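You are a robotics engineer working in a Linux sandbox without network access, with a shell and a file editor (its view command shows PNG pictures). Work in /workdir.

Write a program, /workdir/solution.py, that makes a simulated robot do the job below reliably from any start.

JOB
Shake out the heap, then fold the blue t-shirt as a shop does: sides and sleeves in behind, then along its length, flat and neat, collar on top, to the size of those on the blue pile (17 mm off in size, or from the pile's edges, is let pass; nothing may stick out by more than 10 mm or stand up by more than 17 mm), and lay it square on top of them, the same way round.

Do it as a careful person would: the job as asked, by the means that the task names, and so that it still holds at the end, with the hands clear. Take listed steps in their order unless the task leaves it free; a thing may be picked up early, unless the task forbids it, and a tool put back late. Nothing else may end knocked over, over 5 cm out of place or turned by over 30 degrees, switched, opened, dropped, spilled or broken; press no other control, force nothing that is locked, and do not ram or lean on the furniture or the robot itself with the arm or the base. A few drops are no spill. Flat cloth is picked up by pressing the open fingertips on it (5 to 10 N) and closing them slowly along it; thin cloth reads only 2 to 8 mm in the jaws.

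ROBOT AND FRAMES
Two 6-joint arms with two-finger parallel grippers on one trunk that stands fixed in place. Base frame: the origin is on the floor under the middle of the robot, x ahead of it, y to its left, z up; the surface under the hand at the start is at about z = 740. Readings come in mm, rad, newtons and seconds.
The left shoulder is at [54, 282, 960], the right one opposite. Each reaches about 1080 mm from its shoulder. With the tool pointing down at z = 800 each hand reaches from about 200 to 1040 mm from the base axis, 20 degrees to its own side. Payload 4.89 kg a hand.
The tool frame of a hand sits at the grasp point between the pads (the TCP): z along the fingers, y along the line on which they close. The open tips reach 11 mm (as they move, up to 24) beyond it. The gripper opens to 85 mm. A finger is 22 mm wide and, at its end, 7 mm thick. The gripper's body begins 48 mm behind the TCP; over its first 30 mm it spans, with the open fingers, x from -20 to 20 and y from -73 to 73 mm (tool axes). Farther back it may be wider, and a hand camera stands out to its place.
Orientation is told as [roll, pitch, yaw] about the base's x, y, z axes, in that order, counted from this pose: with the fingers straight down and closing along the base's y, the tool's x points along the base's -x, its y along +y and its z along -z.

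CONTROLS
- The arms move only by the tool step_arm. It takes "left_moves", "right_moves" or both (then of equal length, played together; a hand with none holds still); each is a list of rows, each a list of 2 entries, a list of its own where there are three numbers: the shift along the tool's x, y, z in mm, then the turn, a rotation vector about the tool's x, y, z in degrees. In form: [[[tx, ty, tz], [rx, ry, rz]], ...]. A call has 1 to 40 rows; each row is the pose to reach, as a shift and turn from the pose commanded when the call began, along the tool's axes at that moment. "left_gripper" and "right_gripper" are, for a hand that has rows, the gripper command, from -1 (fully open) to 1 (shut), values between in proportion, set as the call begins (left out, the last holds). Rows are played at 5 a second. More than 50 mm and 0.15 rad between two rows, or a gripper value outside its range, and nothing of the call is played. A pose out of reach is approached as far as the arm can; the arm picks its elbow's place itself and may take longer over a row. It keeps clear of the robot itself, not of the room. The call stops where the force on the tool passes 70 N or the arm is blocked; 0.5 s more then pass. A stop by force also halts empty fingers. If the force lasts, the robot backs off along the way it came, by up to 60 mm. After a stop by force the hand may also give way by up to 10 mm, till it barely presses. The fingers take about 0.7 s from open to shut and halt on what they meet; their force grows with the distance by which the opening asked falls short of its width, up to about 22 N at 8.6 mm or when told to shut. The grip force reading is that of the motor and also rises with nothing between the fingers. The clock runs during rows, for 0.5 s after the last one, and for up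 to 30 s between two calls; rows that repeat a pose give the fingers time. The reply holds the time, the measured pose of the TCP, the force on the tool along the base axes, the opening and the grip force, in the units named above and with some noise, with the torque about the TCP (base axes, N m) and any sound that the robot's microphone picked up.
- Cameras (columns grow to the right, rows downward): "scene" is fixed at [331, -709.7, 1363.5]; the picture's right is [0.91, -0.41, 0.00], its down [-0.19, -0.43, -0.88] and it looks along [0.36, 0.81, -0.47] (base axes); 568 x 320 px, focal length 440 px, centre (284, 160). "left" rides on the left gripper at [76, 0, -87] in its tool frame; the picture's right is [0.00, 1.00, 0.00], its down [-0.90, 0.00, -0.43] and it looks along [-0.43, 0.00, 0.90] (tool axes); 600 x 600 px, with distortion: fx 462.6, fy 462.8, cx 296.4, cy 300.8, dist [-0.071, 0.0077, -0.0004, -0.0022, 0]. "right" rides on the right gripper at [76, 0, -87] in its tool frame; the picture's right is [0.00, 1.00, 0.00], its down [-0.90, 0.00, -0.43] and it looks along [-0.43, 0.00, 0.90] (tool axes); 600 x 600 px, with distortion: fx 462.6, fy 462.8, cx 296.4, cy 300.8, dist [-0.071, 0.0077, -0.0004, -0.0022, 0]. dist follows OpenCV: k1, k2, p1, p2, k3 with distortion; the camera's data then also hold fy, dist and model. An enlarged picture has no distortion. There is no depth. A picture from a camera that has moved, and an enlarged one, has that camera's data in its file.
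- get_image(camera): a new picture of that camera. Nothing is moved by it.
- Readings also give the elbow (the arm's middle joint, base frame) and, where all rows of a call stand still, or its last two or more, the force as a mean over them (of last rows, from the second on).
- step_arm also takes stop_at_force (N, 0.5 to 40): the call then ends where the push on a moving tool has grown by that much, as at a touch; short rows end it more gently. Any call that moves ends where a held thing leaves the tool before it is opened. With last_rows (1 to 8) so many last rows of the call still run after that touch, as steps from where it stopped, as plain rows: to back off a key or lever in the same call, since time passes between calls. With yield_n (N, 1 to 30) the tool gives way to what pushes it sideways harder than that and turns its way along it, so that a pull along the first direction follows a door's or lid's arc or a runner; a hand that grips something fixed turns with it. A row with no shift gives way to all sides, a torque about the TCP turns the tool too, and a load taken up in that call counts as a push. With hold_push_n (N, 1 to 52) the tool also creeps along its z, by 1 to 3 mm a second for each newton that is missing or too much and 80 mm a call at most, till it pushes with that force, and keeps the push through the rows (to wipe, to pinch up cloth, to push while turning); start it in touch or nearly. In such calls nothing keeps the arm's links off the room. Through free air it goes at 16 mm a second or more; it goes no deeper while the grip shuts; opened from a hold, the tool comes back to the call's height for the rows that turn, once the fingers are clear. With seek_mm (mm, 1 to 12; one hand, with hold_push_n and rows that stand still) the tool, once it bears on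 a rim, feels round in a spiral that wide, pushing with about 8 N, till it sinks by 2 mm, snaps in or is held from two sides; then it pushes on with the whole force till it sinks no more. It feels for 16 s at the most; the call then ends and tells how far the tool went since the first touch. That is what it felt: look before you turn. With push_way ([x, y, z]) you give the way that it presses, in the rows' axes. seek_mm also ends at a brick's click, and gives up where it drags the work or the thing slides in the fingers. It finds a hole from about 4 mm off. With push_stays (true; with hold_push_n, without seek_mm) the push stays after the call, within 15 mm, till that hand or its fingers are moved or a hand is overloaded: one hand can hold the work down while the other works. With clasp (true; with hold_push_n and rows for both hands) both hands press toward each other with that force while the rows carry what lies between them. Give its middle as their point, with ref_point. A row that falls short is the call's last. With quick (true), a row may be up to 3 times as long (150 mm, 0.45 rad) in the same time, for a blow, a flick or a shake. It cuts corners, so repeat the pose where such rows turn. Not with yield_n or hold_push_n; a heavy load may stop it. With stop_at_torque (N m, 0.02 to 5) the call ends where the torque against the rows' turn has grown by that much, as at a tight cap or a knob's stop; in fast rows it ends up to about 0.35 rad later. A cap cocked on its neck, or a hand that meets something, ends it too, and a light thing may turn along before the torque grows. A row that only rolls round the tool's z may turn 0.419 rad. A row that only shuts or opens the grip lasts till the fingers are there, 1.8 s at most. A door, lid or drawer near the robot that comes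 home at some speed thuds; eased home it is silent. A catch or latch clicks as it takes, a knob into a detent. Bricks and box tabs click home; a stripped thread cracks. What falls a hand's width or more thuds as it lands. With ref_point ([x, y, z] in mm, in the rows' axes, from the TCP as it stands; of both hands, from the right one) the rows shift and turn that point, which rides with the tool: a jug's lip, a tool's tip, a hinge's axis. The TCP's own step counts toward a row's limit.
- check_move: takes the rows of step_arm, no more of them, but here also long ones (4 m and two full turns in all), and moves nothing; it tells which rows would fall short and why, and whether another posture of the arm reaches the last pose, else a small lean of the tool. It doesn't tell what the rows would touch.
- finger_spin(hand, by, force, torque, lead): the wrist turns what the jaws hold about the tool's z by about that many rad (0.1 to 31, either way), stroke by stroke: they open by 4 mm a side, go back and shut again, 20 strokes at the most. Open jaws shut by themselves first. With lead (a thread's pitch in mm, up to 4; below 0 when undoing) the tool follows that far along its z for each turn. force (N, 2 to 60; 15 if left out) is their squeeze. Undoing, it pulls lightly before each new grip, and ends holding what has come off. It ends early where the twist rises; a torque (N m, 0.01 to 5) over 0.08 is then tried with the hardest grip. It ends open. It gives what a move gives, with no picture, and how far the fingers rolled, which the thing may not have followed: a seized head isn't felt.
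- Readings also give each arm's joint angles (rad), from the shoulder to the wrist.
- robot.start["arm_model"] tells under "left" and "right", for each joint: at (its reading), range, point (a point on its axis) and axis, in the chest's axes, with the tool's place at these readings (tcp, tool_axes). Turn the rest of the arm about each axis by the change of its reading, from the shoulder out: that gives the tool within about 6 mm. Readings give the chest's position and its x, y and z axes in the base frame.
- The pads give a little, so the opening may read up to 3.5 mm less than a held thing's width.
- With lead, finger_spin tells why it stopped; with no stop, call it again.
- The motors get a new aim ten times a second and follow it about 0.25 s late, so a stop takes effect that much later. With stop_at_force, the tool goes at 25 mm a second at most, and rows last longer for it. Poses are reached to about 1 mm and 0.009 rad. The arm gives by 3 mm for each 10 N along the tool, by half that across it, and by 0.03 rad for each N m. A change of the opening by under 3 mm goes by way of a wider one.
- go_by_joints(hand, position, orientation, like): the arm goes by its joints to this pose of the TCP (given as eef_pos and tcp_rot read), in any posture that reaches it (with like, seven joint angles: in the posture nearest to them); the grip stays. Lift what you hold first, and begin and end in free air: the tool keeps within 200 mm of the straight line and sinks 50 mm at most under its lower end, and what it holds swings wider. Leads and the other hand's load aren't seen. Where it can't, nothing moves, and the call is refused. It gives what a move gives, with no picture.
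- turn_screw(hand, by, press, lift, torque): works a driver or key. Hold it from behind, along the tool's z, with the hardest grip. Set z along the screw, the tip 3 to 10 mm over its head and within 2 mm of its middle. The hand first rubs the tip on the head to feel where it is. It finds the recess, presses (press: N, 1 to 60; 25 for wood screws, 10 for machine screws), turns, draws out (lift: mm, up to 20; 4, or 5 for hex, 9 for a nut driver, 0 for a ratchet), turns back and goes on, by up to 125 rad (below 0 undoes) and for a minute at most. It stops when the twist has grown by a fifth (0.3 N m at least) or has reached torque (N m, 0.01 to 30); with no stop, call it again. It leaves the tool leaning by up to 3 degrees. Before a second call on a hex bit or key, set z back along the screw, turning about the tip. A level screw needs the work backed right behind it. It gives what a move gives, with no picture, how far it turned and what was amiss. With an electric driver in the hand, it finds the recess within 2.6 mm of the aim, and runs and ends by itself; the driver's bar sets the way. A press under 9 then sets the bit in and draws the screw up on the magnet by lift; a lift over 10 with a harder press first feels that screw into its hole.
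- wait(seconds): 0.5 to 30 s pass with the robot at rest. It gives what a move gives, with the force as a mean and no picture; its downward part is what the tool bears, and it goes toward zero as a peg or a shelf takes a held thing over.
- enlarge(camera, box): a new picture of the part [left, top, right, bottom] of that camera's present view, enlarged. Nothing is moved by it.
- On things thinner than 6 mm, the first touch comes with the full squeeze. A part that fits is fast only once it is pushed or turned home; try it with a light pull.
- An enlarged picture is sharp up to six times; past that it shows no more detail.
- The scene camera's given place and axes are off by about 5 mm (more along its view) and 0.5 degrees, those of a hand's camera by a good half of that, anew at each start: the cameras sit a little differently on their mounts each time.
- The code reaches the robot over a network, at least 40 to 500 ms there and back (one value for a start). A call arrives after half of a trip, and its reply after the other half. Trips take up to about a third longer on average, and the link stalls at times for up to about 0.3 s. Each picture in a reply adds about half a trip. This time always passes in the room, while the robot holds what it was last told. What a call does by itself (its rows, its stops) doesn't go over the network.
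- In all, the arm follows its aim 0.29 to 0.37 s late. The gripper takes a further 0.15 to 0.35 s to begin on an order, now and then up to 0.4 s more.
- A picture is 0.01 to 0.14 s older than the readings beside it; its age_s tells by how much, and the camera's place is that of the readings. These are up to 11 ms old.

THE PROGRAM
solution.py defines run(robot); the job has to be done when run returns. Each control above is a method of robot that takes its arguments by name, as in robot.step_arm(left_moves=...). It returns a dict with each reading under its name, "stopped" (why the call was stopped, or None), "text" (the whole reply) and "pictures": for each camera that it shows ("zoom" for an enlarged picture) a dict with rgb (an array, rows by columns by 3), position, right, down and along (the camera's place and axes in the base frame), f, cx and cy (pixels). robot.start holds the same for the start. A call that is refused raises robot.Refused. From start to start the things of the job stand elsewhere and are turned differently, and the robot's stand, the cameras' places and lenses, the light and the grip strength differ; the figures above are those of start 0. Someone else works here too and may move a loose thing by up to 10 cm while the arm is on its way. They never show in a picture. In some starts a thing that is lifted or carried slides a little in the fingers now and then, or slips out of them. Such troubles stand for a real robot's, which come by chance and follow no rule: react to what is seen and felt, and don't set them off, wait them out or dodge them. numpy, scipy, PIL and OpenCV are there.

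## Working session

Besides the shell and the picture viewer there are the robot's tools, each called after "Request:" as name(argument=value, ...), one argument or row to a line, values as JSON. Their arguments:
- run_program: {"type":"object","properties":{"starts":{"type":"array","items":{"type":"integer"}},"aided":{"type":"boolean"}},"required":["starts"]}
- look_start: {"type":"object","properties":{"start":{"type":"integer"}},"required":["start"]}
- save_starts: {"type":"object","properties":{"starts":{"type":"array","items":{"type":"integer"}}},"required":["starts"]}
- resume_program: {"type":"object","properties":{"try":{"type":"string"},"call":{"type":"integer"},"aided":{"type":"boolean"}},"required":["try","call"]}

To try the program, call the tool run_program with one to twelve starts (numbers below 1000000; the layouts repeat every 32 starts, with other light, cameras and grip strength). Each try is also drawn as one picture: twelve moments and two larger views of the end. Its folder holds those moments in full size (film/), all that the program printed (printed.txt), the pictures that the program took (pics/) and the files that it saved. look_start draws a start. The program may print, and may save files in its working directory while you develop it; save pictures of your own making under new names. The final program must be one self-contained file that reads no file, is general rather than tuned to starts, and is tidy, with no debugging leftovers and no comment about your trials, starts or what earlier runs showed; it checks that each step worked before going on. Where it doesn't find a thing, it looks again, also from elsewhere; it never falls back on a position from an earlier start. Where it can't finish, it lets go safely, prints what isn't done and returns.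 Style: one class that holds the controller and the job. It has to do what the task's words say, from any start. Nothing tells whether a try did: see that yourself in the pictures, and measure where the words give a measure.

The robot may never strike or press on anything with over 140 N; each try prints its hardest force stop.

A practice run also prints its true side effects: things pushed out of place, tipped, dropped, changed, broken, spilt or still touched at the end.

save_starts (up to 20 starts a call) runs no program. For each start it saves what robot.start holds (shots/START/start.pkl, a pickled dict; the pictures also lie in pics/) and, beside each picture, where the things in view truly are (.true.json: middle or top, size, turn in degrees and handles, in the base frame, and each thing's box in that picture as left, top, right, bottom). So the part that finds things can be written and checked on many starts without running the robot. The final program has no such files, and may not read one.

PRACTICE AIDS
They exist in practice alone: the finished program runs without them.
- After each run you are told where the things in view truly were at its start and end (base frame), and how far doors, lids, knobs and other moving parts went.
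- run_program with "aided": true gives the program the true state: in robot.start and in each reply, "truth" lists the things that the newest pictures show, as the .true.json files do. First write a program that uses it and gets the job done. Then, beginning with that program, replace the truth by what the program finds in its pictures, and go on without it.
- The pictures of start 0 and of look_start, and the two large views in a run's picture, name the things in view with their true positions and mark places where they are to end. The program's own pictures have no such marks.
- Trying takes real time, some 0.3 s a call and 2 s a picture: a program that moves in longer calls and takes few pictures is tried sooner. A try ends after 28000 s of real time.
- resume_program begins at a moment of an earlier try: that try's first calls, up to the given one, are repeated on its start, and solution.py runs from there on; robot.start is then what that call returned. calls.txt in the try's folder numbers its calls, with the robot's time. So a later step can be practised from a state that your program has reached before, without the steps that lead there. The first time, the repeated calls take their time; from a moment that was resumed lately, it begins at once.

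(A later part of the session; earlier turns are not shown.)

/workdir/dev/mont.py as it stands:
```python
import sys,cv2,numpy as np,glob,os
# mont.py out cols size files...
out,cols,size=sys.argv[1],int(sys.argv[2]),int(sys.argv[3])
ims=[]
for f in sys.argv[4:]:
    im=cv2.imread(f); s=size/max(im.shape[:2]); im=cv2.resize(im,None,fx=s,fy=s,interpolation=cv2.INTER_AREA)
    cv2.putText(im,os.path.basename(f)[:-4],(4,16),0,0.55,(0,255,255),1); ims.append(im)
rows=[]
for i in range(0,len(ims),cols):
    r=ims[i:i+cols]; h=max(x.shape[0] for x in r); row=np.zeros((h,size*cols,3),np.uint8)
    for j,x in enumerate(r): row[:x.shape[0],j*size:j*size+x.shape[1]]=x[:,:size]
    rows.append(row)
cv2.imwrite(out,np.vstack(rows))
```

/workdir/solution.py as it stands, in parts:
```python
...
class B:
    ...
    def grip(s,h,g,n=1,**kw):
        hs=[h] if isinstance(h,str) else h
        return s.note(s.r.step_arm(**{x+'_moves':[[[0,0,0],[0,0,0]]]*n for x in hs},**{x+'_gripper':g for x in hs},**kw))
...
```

```bash
cd /workdir; for d in $(ls -d runs/* | tail -3); do echo $d; cat $d/printed.txt; ls -l --time-style=full-iso $d/pics | tail -3; done
```

```text
runs/005_start14
above real 6 t 4.4 stop None l: [726.2, 190.6, 800.9] [0.002, 0.0, -1.571] F[0.5, 0.0, 1.0] w42.6 g0.0 r: [740.6, 24.1, 800.8] [-0.002, 0.0, 1.573] F[-0.4, 0.2, 0.9] w42.9 g0.1
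near real 22 t 6.1 stop None l: [725.9, 189.4, 768.6] [0.007, 0.0, -1.571] F[-1.0, 0.9, 8.9] w43.4 g1.4 r: [745.0, 23.6, 764.6] [-0.007, -0.001, 1.573] F[-0.3, 0.5, 3.7] w43.1 g0.3
push real 32 t 7.5 stop None l: [725.7, 189.3, 769.0] [0.006, 0.0, -1.571] F[-0.2, 0.2, 6.3] w43.1 g0.3 r: [745.0, 23.5, 764.4] [-0.01, -0.003, 1.573] F[0.4, 1.1, 4.6] w43.1 g0.4
shut real 75 t 12.3 stop None l: [726.8, 189.1, 770.9] [0.006, -0.002, -1.571] F[1.8, -1.1, 5.9] w4.1 g37.3 r: [745.6, 23.7, 767.1] [-0.007, -0.005, 1.565] F[1.9, -0.2, 5.9] w2.7 g36.5
up real 109 t 15.8 stop None l: [637.4, 186.1, 1198.7] [-0.002, -0.004, -1.571] F[0.4, -2.5, 0.0] w4.1 g36.9 r: [639.6, -71.0, 1199.8] [-0.002, -0.003, 1.566] F[-0.4, 2.5, -0.8] w2.7 g36.6
 {'centre': [625.0, 118.0, 1103.0], 'corners': [[556.0, 219.0, 1023.0], [639.0, -90.0, 1179.0], [648.0, -86.0, 1180.0], [639.0, 206.0, 1181.0]], 'top_z': 1204.0, 'own_corners': [[588.0, 164.0, 1018.0], [631.0, 81.0, 1048.0], [640.0, -73.0, 1173.0], [589.0, 204.0, 942.0]], 'lies_open': 0.16, 'neck': [627.0, 66.0, 984.0]}
spread real 126 t 17.8 stop None l: [598.4, 130.8, 1248.1] [-0.002, -0.032, -1.576] F[-0.2, -28.6, -0.9] w4.1 g36.6 r: [599.6, -234.2, 1247.6] [0.004, -0.03, 1.573] F[-0.1, 29.0, -0.6] w2.7 g36.9
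 {'centre': [583.0, 28.0, 1161.0], 'corners': [[532.0, 158.0, 1073.0], [599.0, -253.0, 1225.0], [608.0, -245.0, 1223.0], [597.0, 137.0, 1233.0]], 'top_z': 1255.0, 'own_corners': [[573.0, 103.0, 1069.0], [572.0, 52.0, 1088.0], [599.0, -236.0, 1221.0], [557.0, 133.0, 989.0]], 'lies_open': 0.15, 'neck': [594.0, -60.0, 1087.0]}
-rw-r--r-- 1 agent agent 446070 1970-01-01 00:00:00.000000000 +0000 015_left.png
-rw-r--r-- 1 agent agent    274 1970-01-01 00:00:00.000000000 +0000 016_right.json
-rw-r--r-- 1 agent agent 419033 1970-01-01 00:00:00.000000000 +0000 016_right.png
runs/005_start15
above real 7 t 4.5 stop None l: [696.8, 184.7, 799.3] [0.002, 0.003, -1.575] F[0.8, 0.2, -0.3] w42.4 g0.0 r: [727.1, 26.0, 799.4] [0.004, 0.0, 1.567] F[0.4, 0.1, -0.3] w42.4 g0.1
near real 19 t 5.7 stop None l: [699.7, 187.9, 768.0] [0.005, -0.007, -1.565] F[0.0, -1.4, 9.9] w44.0 g1.9 r: [727.6, 23.5, 765.0] [-0.006, 0.0, 1.576] F[-0.5, 0.3, 1.2] w42.4 g0.1
push real 30 t 7.0 stop None l: [699.0, 188.1, 768.6] [0.003, -0.007, -1.565] F[-0.2, -1.5, 5.9] w42.9 g1.2 r: [728.2, 23.7, 763.6] [-0.012, -0.002, 1.574] F[0.1, -0.8, 6.9] w43.2 g1.1
shut real 56 t 9.6 stop None l: [698.7, 188.1, 771.8] [0.002, 0.0, -1.564] F[0.7, 0.8, 5.0] w5.9 g11.1 r: [728.0, 24.2, 766.6] [-0.005, -0.003, 1.574] F[1.1, 0.8, 5.8] w3.2 g20.0
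up real 88 t 12.8 stop None l: [611.1, 187.1, 1199.3] [-0.004, -0.002, -1.566] F[0.3, -3.0, -0.9] w4.8 g20.0 r: [614.3, -76.5, 1193.1] [0.0, -0.004, 1.574] F[0.1, 1.3, -0.9] w3.2 g19.7
 {'centre': [603.0, 112.0, 1129.0], 'corners': [[533.0, 196.0, 1135.0], [613.0, -95.0, 1171.0], [638.0, -83.0, 1162.0], [633.0, 213.0, 1102.0]], 'top_z': 1200.0, 'own_corners': [[557.0, 138.0, 1024.0], [580.0, 98.0, 1070.0], [611.0, -83.0, 1160.0], [571.0, 206.0, 1148.0]], 'lies_open': 0.16, 'neck': [613.0, 78.0, 992.0]}
STOPPED stopped in row 5 (left hand): the held thing left the tool; the commanded pose is now the measured one
spread real 111 t 15.0 stop stopped in row 5 (left hand): the held thing left the tool; the commanded pose is now the measured one l: [551.3, 141.0, 1249.6] [-0.002, -0.002, -1.566] F[-0.4, 0.6, 0.0] w0.0 g15.8 r: [548.3, -238.3, 1253.1] [-0.003, 0.0, 1.576] F[0.6, -0.6, -0.9] w3.2 g19.5
 {'centre': [560.0, -285.0, 991.0], 'corners': [[458.0, -247.0, 1065.0], [590.0, -417.0, 814.0], [653.0, -308.0, 853.0], [554.0, -201.0, 1203.0]], 'top_z': 1245.0, 'own_corners': [[563.0, -303.0, 760.0], [525.0, -303.0, 931.0], [540.0, -246.0, 1227.0], [589.0, -396.0, 814.0]], 'lies_open': 0.15, 'neck': [475.0, -269.0, 1017.0]}
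-rw-r--r-- 1 agent agent 400410 1970-01-01 00:00:00.000000000 +0000 015_left.png
-rw-r--r-- 1 agent agent    275 1970-01-01 00:00:00.000000000 +0000 016_right.json
-rw-r--r-- 1 agent agent 415033 1970-01-01 00:00:00.000000000 +0000 016_right.png
runs/005_start6
above real 5 t 4.4 stop None l: [673.3, 172.7, 799.8] [0.002, 0.0, -1.571] F[0.5, 0.6, 0.0] w42.6 g0.1 r: [698.9, 8.5, 796.9] [0.002, -0.002, 1.569] F[-0.2, -0.2, -0.4] w43.0 g0.0
near real 20 t 5.9 stop None l: [677.8, 172.3, 768.5] [0.005, -0.002, -1.571] F[-0.9, -0.3, 10.5] w43.3 g1.7 r: [698.3, 7.6, 766.0] [0.0, -0.002, 1.569] F[0.4, 0.2, 1.0] w43.0 g0.4
push real 39 t 8.3 stop None l: [677.1, 172.5, 769.2] [0.004, 0.0, -1.571] F[-1.0, 0.5, 7.2] w42.8 g0.9 r: [699.6, 7.9, 764.0] [-0.012, 0.005, 1.569] F[-0.2, 0.7, 5.9] w42.8 g1.2
shut real 66 t 11.2 stop None l: [678.1, 172.3, 771.3] [0.0, 0.0, -1.571] F[0.7, -0.6, 4.9] w4.4 g37.7 r: [700.1, 7.7, 766.4] [-0.008, -0.002, 1.569] F[1.2, 1.3, 6.5] w3.1 g38.3
up real 95 t 14.4 stop None l: [588.4, 173.4, 1199.3] [-0.005, -0.002, -1.572] F[0.0, -3.8, -1.3] w4.4 g38.2 r: [588.4, -90.7, 1192.9] [-0.003, -0.002, 1.569] F[1.0, 4.4, 0.1] w3.1 g37.7
 {'centre': [579.0, 107.0, 1123.0], 'corners': [[514.0, 207.0, 1121.0], [587.0, -109.0, 1172.0], [601.0, -99.0, 1171.0], [606.0, 211.0, 1109.0]], 'top_z': 1204.0, 'own_corners': [[542.0, 153.0, 1017.0], [572.0, 74.0, 1048.0], [589.0, -92.0, 1171.0], [575.0, 222.0, 1153.0]], 'lies_open': 0.16, 'neck': [596.0, 64.0, 994.0]}
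spread real 113 t 16.3 stop None l: [497.8, 131.8, 1249.5] [-0.004, -0.026, -1.574] F[0.0, -25.3, 0.4] w3.8 g38.0 r: [499.5, -231.8, 1255.9] [-0.002, -0.022, 1.572] F[-0.5, 24.4, -1.8] w3.1 g37.7
 {'centre': [480.0, 35.0, 1162.0], 'corners': [[430.0, 179.0, 1079.0], [498.0, -249.0, 1235.0], [500.0, -248.0, 1242.0], [499.0, 140.0, 1230.0]], 'top_z': 1253.0, 'own_corners': [[458.0, 103.0, 1067.0], [461.0, 58.0, 1083.0], [499.0, -232.0, 1234.0], [446.0, 152.0, 983.0]], 'lies_open': 0.13, 'neck': [498.0, -56.0, 1091.0]}
-rw-r--r-- 1 agent agent 434521 1970-01-01 00:00:00.000000000 +0000 015_left.png
-rw-r--r-- 1 agent agent    276 1970-01-01 00:00:00.000000000 +0000 016_right.json
-rw-r--r-- 1 agent agent 406010 1970-01-01 00:00:00.000000000 +0000 016_right.png
```

```bash
cd /workdir; ls runs/005_start14/pics runs/005_start15/pics | grep png; d=runs/005_start14/pics; e=runs/005_start15/pics; python3 dev/mont.py view/a.png 3 560 $(ls $d/*.png | tail -n +4) $(ls $e/*scene.png | tail -1)
```

```text
000_left.png
000_right.png
000_scene.png
002_left.png
003_right.png
009_left.png
010_right.png
012_scene.png
014_scene.png
015_left.png
016_right.png
000_left.png
000_right.png
000_scene.png
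002_left.png
003_right.png
008_left.png
009_right.png
012_scene.png
014_scene.png
015_left.png
016_right.png
```

View /workdir/view/a.png

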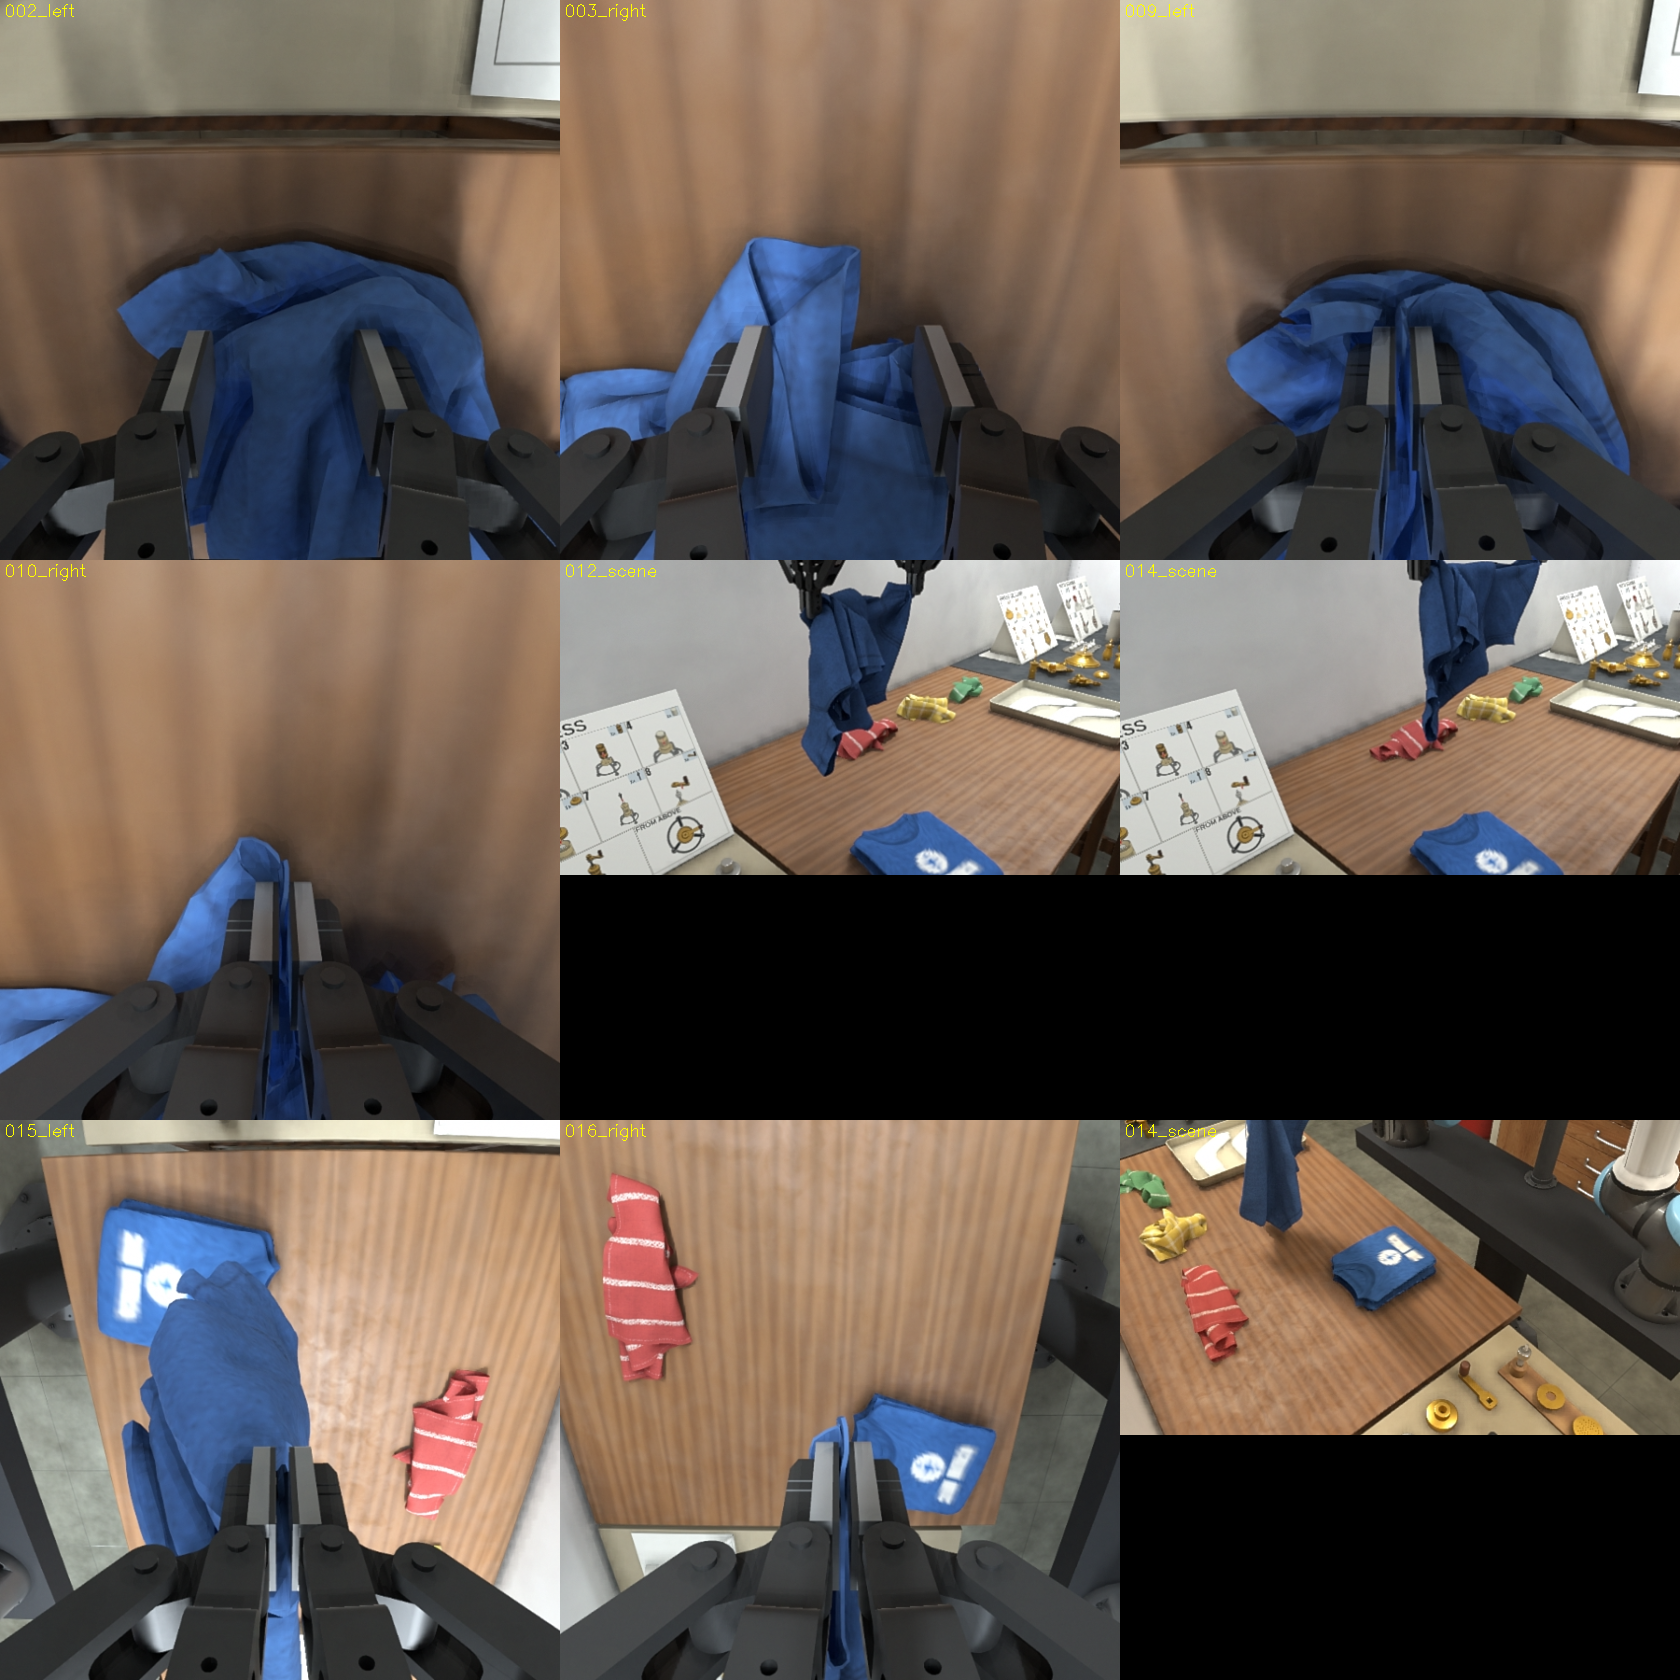

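```bash
cd /workdir; cat > dev/core.py <<'E'
import time, pickle
import cv2
import numpy as np
from scipy.spatial.transform import Rotation

HANDS = ("left", "right")
SIDE = {"left": 1.0, "right": -1.0}
DOWN = np.diag([-1.0, 1.0, -1.0])
TIP = 24.0
TABLE = 740.0
MAP_X, MAP_Y = (100, 1100), (-1100, 800)


def vec(*values):
    return np.array(values, float)


def unit(v):
    return np.asarray(v, float) / max(np.linalg.norm(v), 1e-9)


def heading(angle):
    return vec(np.cos(angle), np.sin(angle))


def bearing(v):
    return float(np.arctan2(v[1], v[0]))


def wrap(angle):
    return (angle + np.pi) % (2 * np.pi) - np.pi


def normal(v):
    return vec(-v[1], v[0])


def pose(xy, height, yaw=0.0, lean=(0.0, 0.0)):
    return vec(xy[0], xy[1], TABLE + height, yaw, lean[0], lean[1])


def axes(q):
    return (Rotation.from_rotvec([q[5], -q[4], 0]) * Rotation.from_rotvec([0, 0, q[3]])).as_matrix() @ DOWN


def tcp(q):
    return q[:3] - TIP * axes(q)[:, 2]


class Core:
    def __init__(self, robot):
        self.robot = robot
        self.t0 = time.time()
        self.truth = {}
        self.shots = 0
        self.state = robot.start
        self.note(robot.start)
        self.base = {h: vec(60, 420 * SIDE[h], 960) for h in HANDS}
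        self.aim = {h: self.measured(h) for h in HANDS}

    def note(self, reply):
        if "left_eef_pos" in reply:
            self.state = reply
        for t in reply.get("truth", []):
            self.truth[t["name"]] = t
        return reply

    def log(self, tag):
        s = self.state
        print(f"[{s['time_s']:.1f} s, real {time.time() - self.t0:.0f}] {tag}",
              *[f"{h[0]}:{np.round(self.measured(h)[:3] - [0, 0, TABLE]).tolist()} F{s[h + '_ft_force']} w{s[h + '_grip_width']} g{s[h + '_finger_force']}" for h in HANDS], flush=True)

    def shirt(self):
        t = self.truth.get("blue t-shirt")
        if t:
            print("   truth", {k: v for k, v in t.items() if k not in ("name", "box")})

    def measured(self, hand):
        frame = Rotation.from_euler("xyz", self.state[hand + "_tcp_rot"]).as_matrix() @ DOWN
        z = frame[:, 2]
        lean = unit(z[:2]) * np.arccos(np.clip(-z[2], -1, 1))
        upright = Rotation.from_rotvec([-lean[1], lean[0], 0]).as_matrix() @ frame
        joints = self.state[hand + "_joint angles"]
        about = joints[6] * SIDE[hand] * 0 + (-joints[0] * SIDE[hand]) + joints[6] * SIDE[hand] * self.ROLL[hand]
        yaw = about + wrap(bearing(-upright[:2, 0]) - about)
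        return vec(*(vec(*self.state[hand + "_eef_pos"]) + TIP * z), yaw, *lean)

    ROLL = {"left": 1.0, "right": 1.0}

    def stretch(self, hand, q):
        """Distance from shoulder to wrist for this pose."""
        z = axes(q)[:, 2]
        wrist = q[:3] - (242 + TIP) * z - self.base[hand]
        way = bearing(wrist) + SIDE[hand] * np.arcsin(min(1.0, 134 / np.hypot(*wrist[:2])))
        out = vec(*heading(way), 0)
        across = vec(*normal(heading(way)), 0)
        wrist = wrist - 100 * unit(np.cross(z, across))
        return float(np.hypot(wrist @ out, wrist[2]))

    def azimuth(self, hand, xy):
        d = vec(*xy[:2]) - self.base[hand][:2]
        return bearing(d) + SIDE[hand] * np.arcsin(min(1.0, 134 / np.linalg.norm(d)))

    def reachable(self, hand, q, way=None, limit=785, most=1.1):
        """The pose, leaned outward (along way) as far as the reach calls for."""
        radial = heading(self.azimuth(hand, q))
        way = radial if way is None else way * np.sign(way @ radial)
        q = q.copy()
        for _ in range(int(most / 0.02)):
            if self.stretch(hand, q) <= limit:
                break
            q[4:] += 0.02 * way
        return q

    def play(self, paths, grip=None, **options):
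        length = len(next(iter(paths.values())))
        for first in range(0, length, 40):
            call = dict(options)
            for hand, path in paths.items():
                origin, frame = tcp(self.aim[hand]), axes(self.aim[hand])
                call[hand + "_moves"] = [
                    [(frame.T @ (tcp(q) - origin)).tolist(),
                     Rotation.from_matrix(frame.T @ axes(q)).as_rotvec(degrees=True).tolist()]
                    for q in path[first:first + 40]]
                if grip and hand in grip:
                    call[hand + "_gripper"] = float(np.clip(1 - grip[hand] / 42.5, -1, 1))
            reply = self.note(self.robot.step_arm(**call))
            for hand, path in paths.items():
                self.aim[hand] = path[first:first + 40][-1].copy()
                off = np.linalg.norm(self.aim[hand][:3] - self.measured(hand)[:3])
                if off > 8 and not reply["stopped"]:
                    print("   off", hand, round(off), [l for l in reply["text"].split("\n") if not l.startswith(("left_", "right_", "chest", "time", "left j", "right j"))])
                if reply["stopped"] or "hold_push_n" in options or "measured one" in reply["text"]:
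                    self.aim[hand] = self.measured(hand)
            if reply["stopped"]:
                print("   STOPPED", reply["stopped"])
                return False
        return True

    def move(self, ways, step=46.0, turn=0.13, grip=None, rest=0, **options):
        """ways: for each hand a list of poses, passed together."""
        here = {h: self.aim[h] for h in ways}
        paths = {h: [] for h in ways}
        for i in range(len(next(iter(ways.values())))):
            pace = step[i] if isinstance(step, (list, tuple)) else step
            n = 1
            for h in ways:
                a, b = here[h], ways[h][i]
                angle = abs(b[3] - a[3]) + np.linalg.norm(b[4:] - a[4:])
                n = max(n, int(np.ceil(max(np.linalg.norm(tcp(b) - tcp(a)) / pace, angle / turn))))
            for h in ways:
                paths[h] += [here[h] + (ways[h][i] - here[h]) * k / n for k in range(1, n + 1)]
                here[h] = ways[h][i]
        for h in ways:
            paths[h] += [here[h]] * rest
        return self.play(paths, grip, **options)

    def hold(self, hands, rows, grip=None, **options):
        return self.play({h: [self.aim[h]] * rows for h in hands}, None if grip is None else {h: grip for h in hands}, **options)

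    def picture(self, camera):
        return self.note(self.robot.get_image(camera=camera))["pictures"][camera]

    @staticmethod
    def project(pic, points):
        d = points - pic["position"]
        depth = np.maximum(d @ pic["along"], 1e-3)
        x, y = d @ pic["right"] / depth, d @ pic["down"] / depth
        k1, k2, p1, p2, _ = pic.get("dist", np.zeros(5))
        r2 = np.minimum(x * x + y * y, 1.5)
        gain = 1 + k1 * r2 + k2 * r2 * r2
        u = x * gain + 2 * p1 * x * y + p2 * (r2 + 2 * x * x)
        v = y * gain + p1 * (r2 + 2 * y * y) + 2 * p2 * x * y
        return pic["cx"] + pic["f"] * u, pic["cy"] + pic.get("fy", pic["f"]) * v

    def flatten(self, pic, height=3.0):
        """The picture on the plane at that height: rows are x, columns y, one millimetre each."""
        x, y = np.meshgrid(np.arange(*MAP_X, dtype=np.float32), np.arange(*MAP_Y, dtype=np.float32), indexing="ij")
        u, v = self.project(pic, np.stack([x, y, np.full_like(x, TABLE + height)], -1))
        u, v = u.astype(np.float32), v.astype(np.float32)
        clear = np.full(pic["rgb"].shape[:2], 255, np.uint8)
        for polygon in ([(0, 470), (90, 372), (145, 372), (155, 440), (110, 600), (0, 600)],
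                        [(600, 470), (508, 372), (453, 372), (443, 440), (488, 600), (600, 600)]):
            cv2.fillPoly(clear, [np.array(polygon)], 0)
        seen = cv2.remap(clear, u, v, cv2.INTER_NEAREST) > 0
        return cv2.remap(pic["rgb"], u, v, cv2.INTER_LINEAR) * seen[..., None].astype(np.uint8), seen

    @staticmethod
    def blue(rgb):
        r, g, b = np.moveaxis(rgb.astype(np.float32), -1, 0)
        return (b > 1.3 * r + 4) & (b > 1.1 * g)

    @staticmethod
    def blobs(mask, least=3000):
        mask = cv2.morphologyEx(mask.astype(np.uint8), cv2.MORPH_OPEN, np.ones((3, 3), np.uint8))
        found = cv2.findContours(mask, cv2.RETR_EXTERNAL, cv2.CHAIN_APPROX_NONE)[0]
        return [c[:, 0, ::-1] + vec(MAP_X[0], MAP_Y[0]) for c in found if cv2.contourArea(c) > least]

    def park_pose(self, hand):
        return pose((430, 430 * SIDE[hand] + (0 if hand == "left" else -250)), 380, self.azimuth(hand, (430, 430 * SIDE[hand])) * 0)

    def view_pose(self, hand, xy, above=620, tilt=0.2):
        way = heading(self.azimuth(hand, xy) * 0)
        q = pose(vec(*xy) - way * (above * np.tan(tilt) * 0.0 - 76 + above * np.tan(0.447 - tilt - 0.22) + 111 * np.sin(tilt)), above - 125, bearing(way), -tilt * way)
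        return self.reachable(hand, q)

    def look(self, hand, xy, above=620, tag="", other=None):
        ways = {hand: [self.view_pose(hand, xy, above)]}
        if other is not None:
            ways[HANDS[hand == "left"]] = [other]
        self.move(ways, grip={h: 85 for h in ways}, rest=1)
        pic = self.picture(hand)
        rgb, seen = self.flatten(pic)
        self.shots += 1
        x, y = int(xy[0]) - MAP_X[0], int(xy[1]) - MAP_Y[0]
        cv2.imwrite(f"top{self.shots:02d}_{tag}.png", rgb[max(0, x - 350):x + 350, max(0, y - 400):y + 400, ::-1])
        self.shirt()
        return rgb, seen

    def yaw_for(self, hand, xy, closing, prefer):
        """Wrist angle that closes the jaws along that line, nearest to the preferred one."""
        middle = self.azimuth(hand, xy)
        options = [bearing(closing) + np.pi / 2 + k * np.pi for k in range(-3, 3)]
        return min((a for a in options if abs(a - middle) < 2.8), key=lambda a: abs(a - prefer))

    def pinch(self, targets, opening=40.0, force=6.0, clear=70):
        """targets: hand -> pose on the cloth."""
        up = vec(0, 0, 1, 0, 0, 0)
        self.move({h: [q + up * (clear + 60), q + up * 25, q + up * 4] for h, q in targets.items()},
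                  step=[46, 46, 22], grip={h: opening for h in targets})
        self.hold(targets, 2, hold_push_n=force)
        self.log("pressed")
        self.hold(targets, 2, grip=0, hold_push_n=force)
        self.log("shut")

    def grasp_pose(self, hand, xy, closing, prefer=0.0, height=0.0):
        q = pose(xy, height, self.yaw_for(hand, xy, closing, prefer))
        return self.reachable(hand, q, normal(unit(closing)), 800, 0.8)

    def tip_of(self, outline, point, inset=14.0):
        near = outline[np.linalg.norm(outline - point, axis=1) < 45]
        inward = unit(near.mean(0) - point)
        return point + inset * inward, inward
E
python3 - <<'E'
import re
# check the yaw relation from the logs: left yaw -0.599: j0 .347 j6 -.248 ; right yaw .002: j0 -.19 j6 -.192
print('left', -0.347-0.248, 'right', -0.19+0.192)
E
cat > dev/e3.py <<'E'
class Exp(Core):
    def outline(self, rgb, near):
        bl = self.blobs(self.blue(rgb))
        return min(bl, key=lambda c: np.linalg.norm(c.mean(0) - near))
    def string_out(self, hand, xy, inward, shake=True):
        q = self.grasp_pose(hand, xy, normal(inward))
        self.pinch({hand: q})
        S = self.c + vec(0, -250); E = self.c + vec(0, 250)
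        if hand == 'left' or self.flip: S, E = E, S
        yaw = q[3]
        top = self.reachable(hand, pose(S, 560, yaw))
        self.move({hand: [self.reachable(hand, pose(q[:2] * 0.8 + 0.2 * self.c, 250, yaw)), self.reachable(hand, pose(q[:2] * 0.5 + 0.5 * self.c, 540, yaw)), top]} if self.first else {hand: [top]})
        self.first = False
        self.log('hung')
        low = top - vec(0, 0, 70, 0, 0, 0); top = top + vec(0, 0, 20, 0, 0, 0)
        self.play({hand: [top, low, top, low, top, top]}, quick=True)
        self.log('shaken'); self.picture('scene'); self.shirt()
        self.move({hand: [self.reachable(hand, pose(S, 510, yaw)), self.reachable(hand, pose(E, 15, yaw))]})
        self.hold([hand], 2, grip=50)
        self.move({hand: [self.aim[hand] + vec(0, 0, 90, 0, 0, 0)]})
        self.log('laid')
        return S, E
    def two(self, pts, way, span_guess, tag):
        (a, ia), (b, ib) = sorted(pts, key=lambda p: -p[0][1])
        T = {'left': self.grasp_pose('left', a, normal(ia), -1.2), 'right': self.grasp_pose('right', b, normal(ib), 1.2)}
        self.pinch(T)
        d = np.linalg.norm(a - b)
        mid = self.c + vec(-way * 150, 0)
        def both(m, half, z): return {h: self.reachable(h, pose(m + vec(0, SIDE[h] * half), z, -SIDE[h] * np.pi / 2)) for h in HANDS}
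        half = min(d, span_guess) / 2 - 25
        w = both(mid, half, 400)
        self.move({h: [w[h]] for h in HANDS}, rest=2); self.log('lifted')
        for i in range(14):
            half += 9
            w = both(mid, half, 400)
            self.move({h: [w[h]] for h in HANDS}, rest=1)
            f = (self.state['right_ft_force'][1] - self.state['left_ft_force'][1]) / 2
            print('   half', round(half), 'tension', round(f, 1))
            if f > 2.0: break
        half -= 5
        hi, lo = both(mid, half, 420), both(mid, half, 340)
        self.play({h: [hi[h], lo[h], hi[h], lo[h], hi[h], hi[h]] for h in HANDS}, quick=True)
        self.log('shaken'); self.picture('scene'); self.shirt()
        w0, w1 = both(mid, half, 330), both(self.c + vec(way * 190, 0), half, 15)
        self.move({h: [w0[h], w1[h]] for h in HANDS})
        self.hold(HANDS, 2, grip=50)
        self.move({h: [self.aim[h] + vec(0, 0, 90, 0, 0, 0)] for h in HANDS})
        self.log('laid')
        ends = [w1[h][:2] for h in HANDS]
        rgb, _ = self.look('right', self.c, tag=tag, other=self.lpark)
        return self.outline(rgb, self.c), ends
    def run(self):
        self.move({h: [self.view_pose(h, (580, 330 * SIDE[h]), 640)] for h in HANDS}, rest=1)
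        self.picture('left'); self.picture('right')
        off = vec(*self.truth['red tea towel']['centre'][:2]) - [809, -341]
        self.c = vec(500, -455) + off
        heap = vec(*self.truth['blue t-shirt']['centre'][:2])
        self.lpark = pose((430, max(300, 300 + off[1])), 400)
        rpark = pose((430, -500), 400)
        hand = 'right' if off[1] < 200 else 'left'
        rgb, _ = self.look(hand, heap, 400, 'heap', other=self.lpark if hand == 'right' else rpark)
        o = self.outline(rgb, heap)
        k = vec(*self.truth['blue t-shirt']['own_corners'][2][:2])
        tip = o[np.argmax((o - heap) @ unit(k - heap))]
        self.first = True; self.flip = False
        S, E = self.string_out(hand, *self.tip_of(o, tip))
        rgb, _ = self.look(hand, self.c, tag='line1')
        o = self.outline(rgb, self.c)
        tip = o[np.argmax(np.linalg.norm(o - E, axis=1))]
        if hand == 'left':
            self.move({'left': [self.lpark]}); hand = 'right'
        S, E = self.string_out(hand, *self.tip_of(o, tip))
        rgb, _ = self.look(hand, self.c, tag='line2')
        o = self.outline(rgb, self.c)
        p1 = o[np.argmax(np.linalg.norm(o - E, axis=1))]; p2 = o[np.argmax(np.linalg.norm(o - p1, axis=1))]
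        self.move({'right': [pose(self.c + [0, -250], 300)]})
        o, ends = self.two([self.tip_of(o, p1), self.tip_of(o, p2)], -1, 480, 'diag')
        far = o[np.argmax(o[:, 0])]
        end = max(ends, key=lambda e: np.linalg.norm(e - far))
        p2 = o[np.argmax((o - far) @ unit(end - far))]
        p1 = o[np.argmax(np.linalg.norm(o - p2, axis=1) * (o[:, 0] > far[0] - 60))]
        self.move({'right': [pose(self.c + [0, -250], 300)]})
        o, ends = self.two([self.tip_of(o, p1), self.tip_of(o, p2)], -1, 430, 'open')
        self.log('end')
def run(robot):
    Exp(robot).run()
E
sed -i 's|about = joints\[6\] \* SIDE\[hand\] \* 0 + .*|about = SIDE[hand] * (joints[6] - joints[0])|; /^    ROLL = /d' dev/core.py
cat dev/core.py dev/e3.py > solution.py
python3 - <<'E'
import sys; sys.path.insert(0,'/workdir/dev')
from core import *
class R: start=pickle.load(open('/workdir/shots/0/start.pkl','rb'))
c=Core(R)
for h in HANDS:
    print(c.aim[h], c.stretch(h,c.aim[h]))
m=R.start['arm_model']['left']; a=np.array(m['point'][4])-m['point'][1]; ax=np.array(m['axis'][1]); print(np.linalg.norm(a-ax*(a@ax)))
m=R.start['arm_model']['right']; a=np.array(m['point'][4])-m['point'][1]; ax=np.array(m['axis'][1]); print(np.linalg.norm(a-ax*(a@ax)))
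for h,xy in(('right',(500,-455)),('right',(550,0)),('left',(580,330)),('right',(725,-27))):
    q=c.view_pose(h,xy); print(q,c.stretch(h,q))
print(c.stretch('right',vec(704,-96,1263-24,0,0,0)))
E
```

```text
left -0.595 right 0.0020000000000000018
[6.023e+02 2.612e+02 9.966e+02 2.000e-03 0.000e+00 0.000e+00] 541.4117167464034
[ 6.07800096e+02 -3.89348000e+02  1.07890005e+03  2.00000000e-03
  3.99999733e-06 -1.99999600e-03] 578.6226608192469
541.3683019380112
578.4636460882767
[ 5.37203635e+02 -4.55000000e+02  1.23500000e+03 -0.00000000e+00
 -2.00000000e-01  0.00000000e+00] 693.1650037058962
[ 5.87203635e+02  0.00000000e+00  1.23500000e+03  0.00000000e+00
 -5.75355617e-02  7.28277681e-02] 780.0375353136063
[ 6.17203635e+02  3.30000000e+02  1.23500000e+03  0.00000000e+00
 -2.00000000e-01 -0.00000000e+00] 750.0080500154645
[ 7.62203635e+02 -2.70000000e+01  1.23500000e+03  0.00000000e+00
  2.89721677e-01  1.74850447e-01] 783.9962624668262
816.7689547956762
```

```bash
cd /workdir; cat > dev/head.py <<'E'
import sys
sys.stdout = open("log.txt", "w", buffering=1)
E
cat dev/head.py dev/core.py dev/e3.py > solution.py
```

```text
(no output)
```

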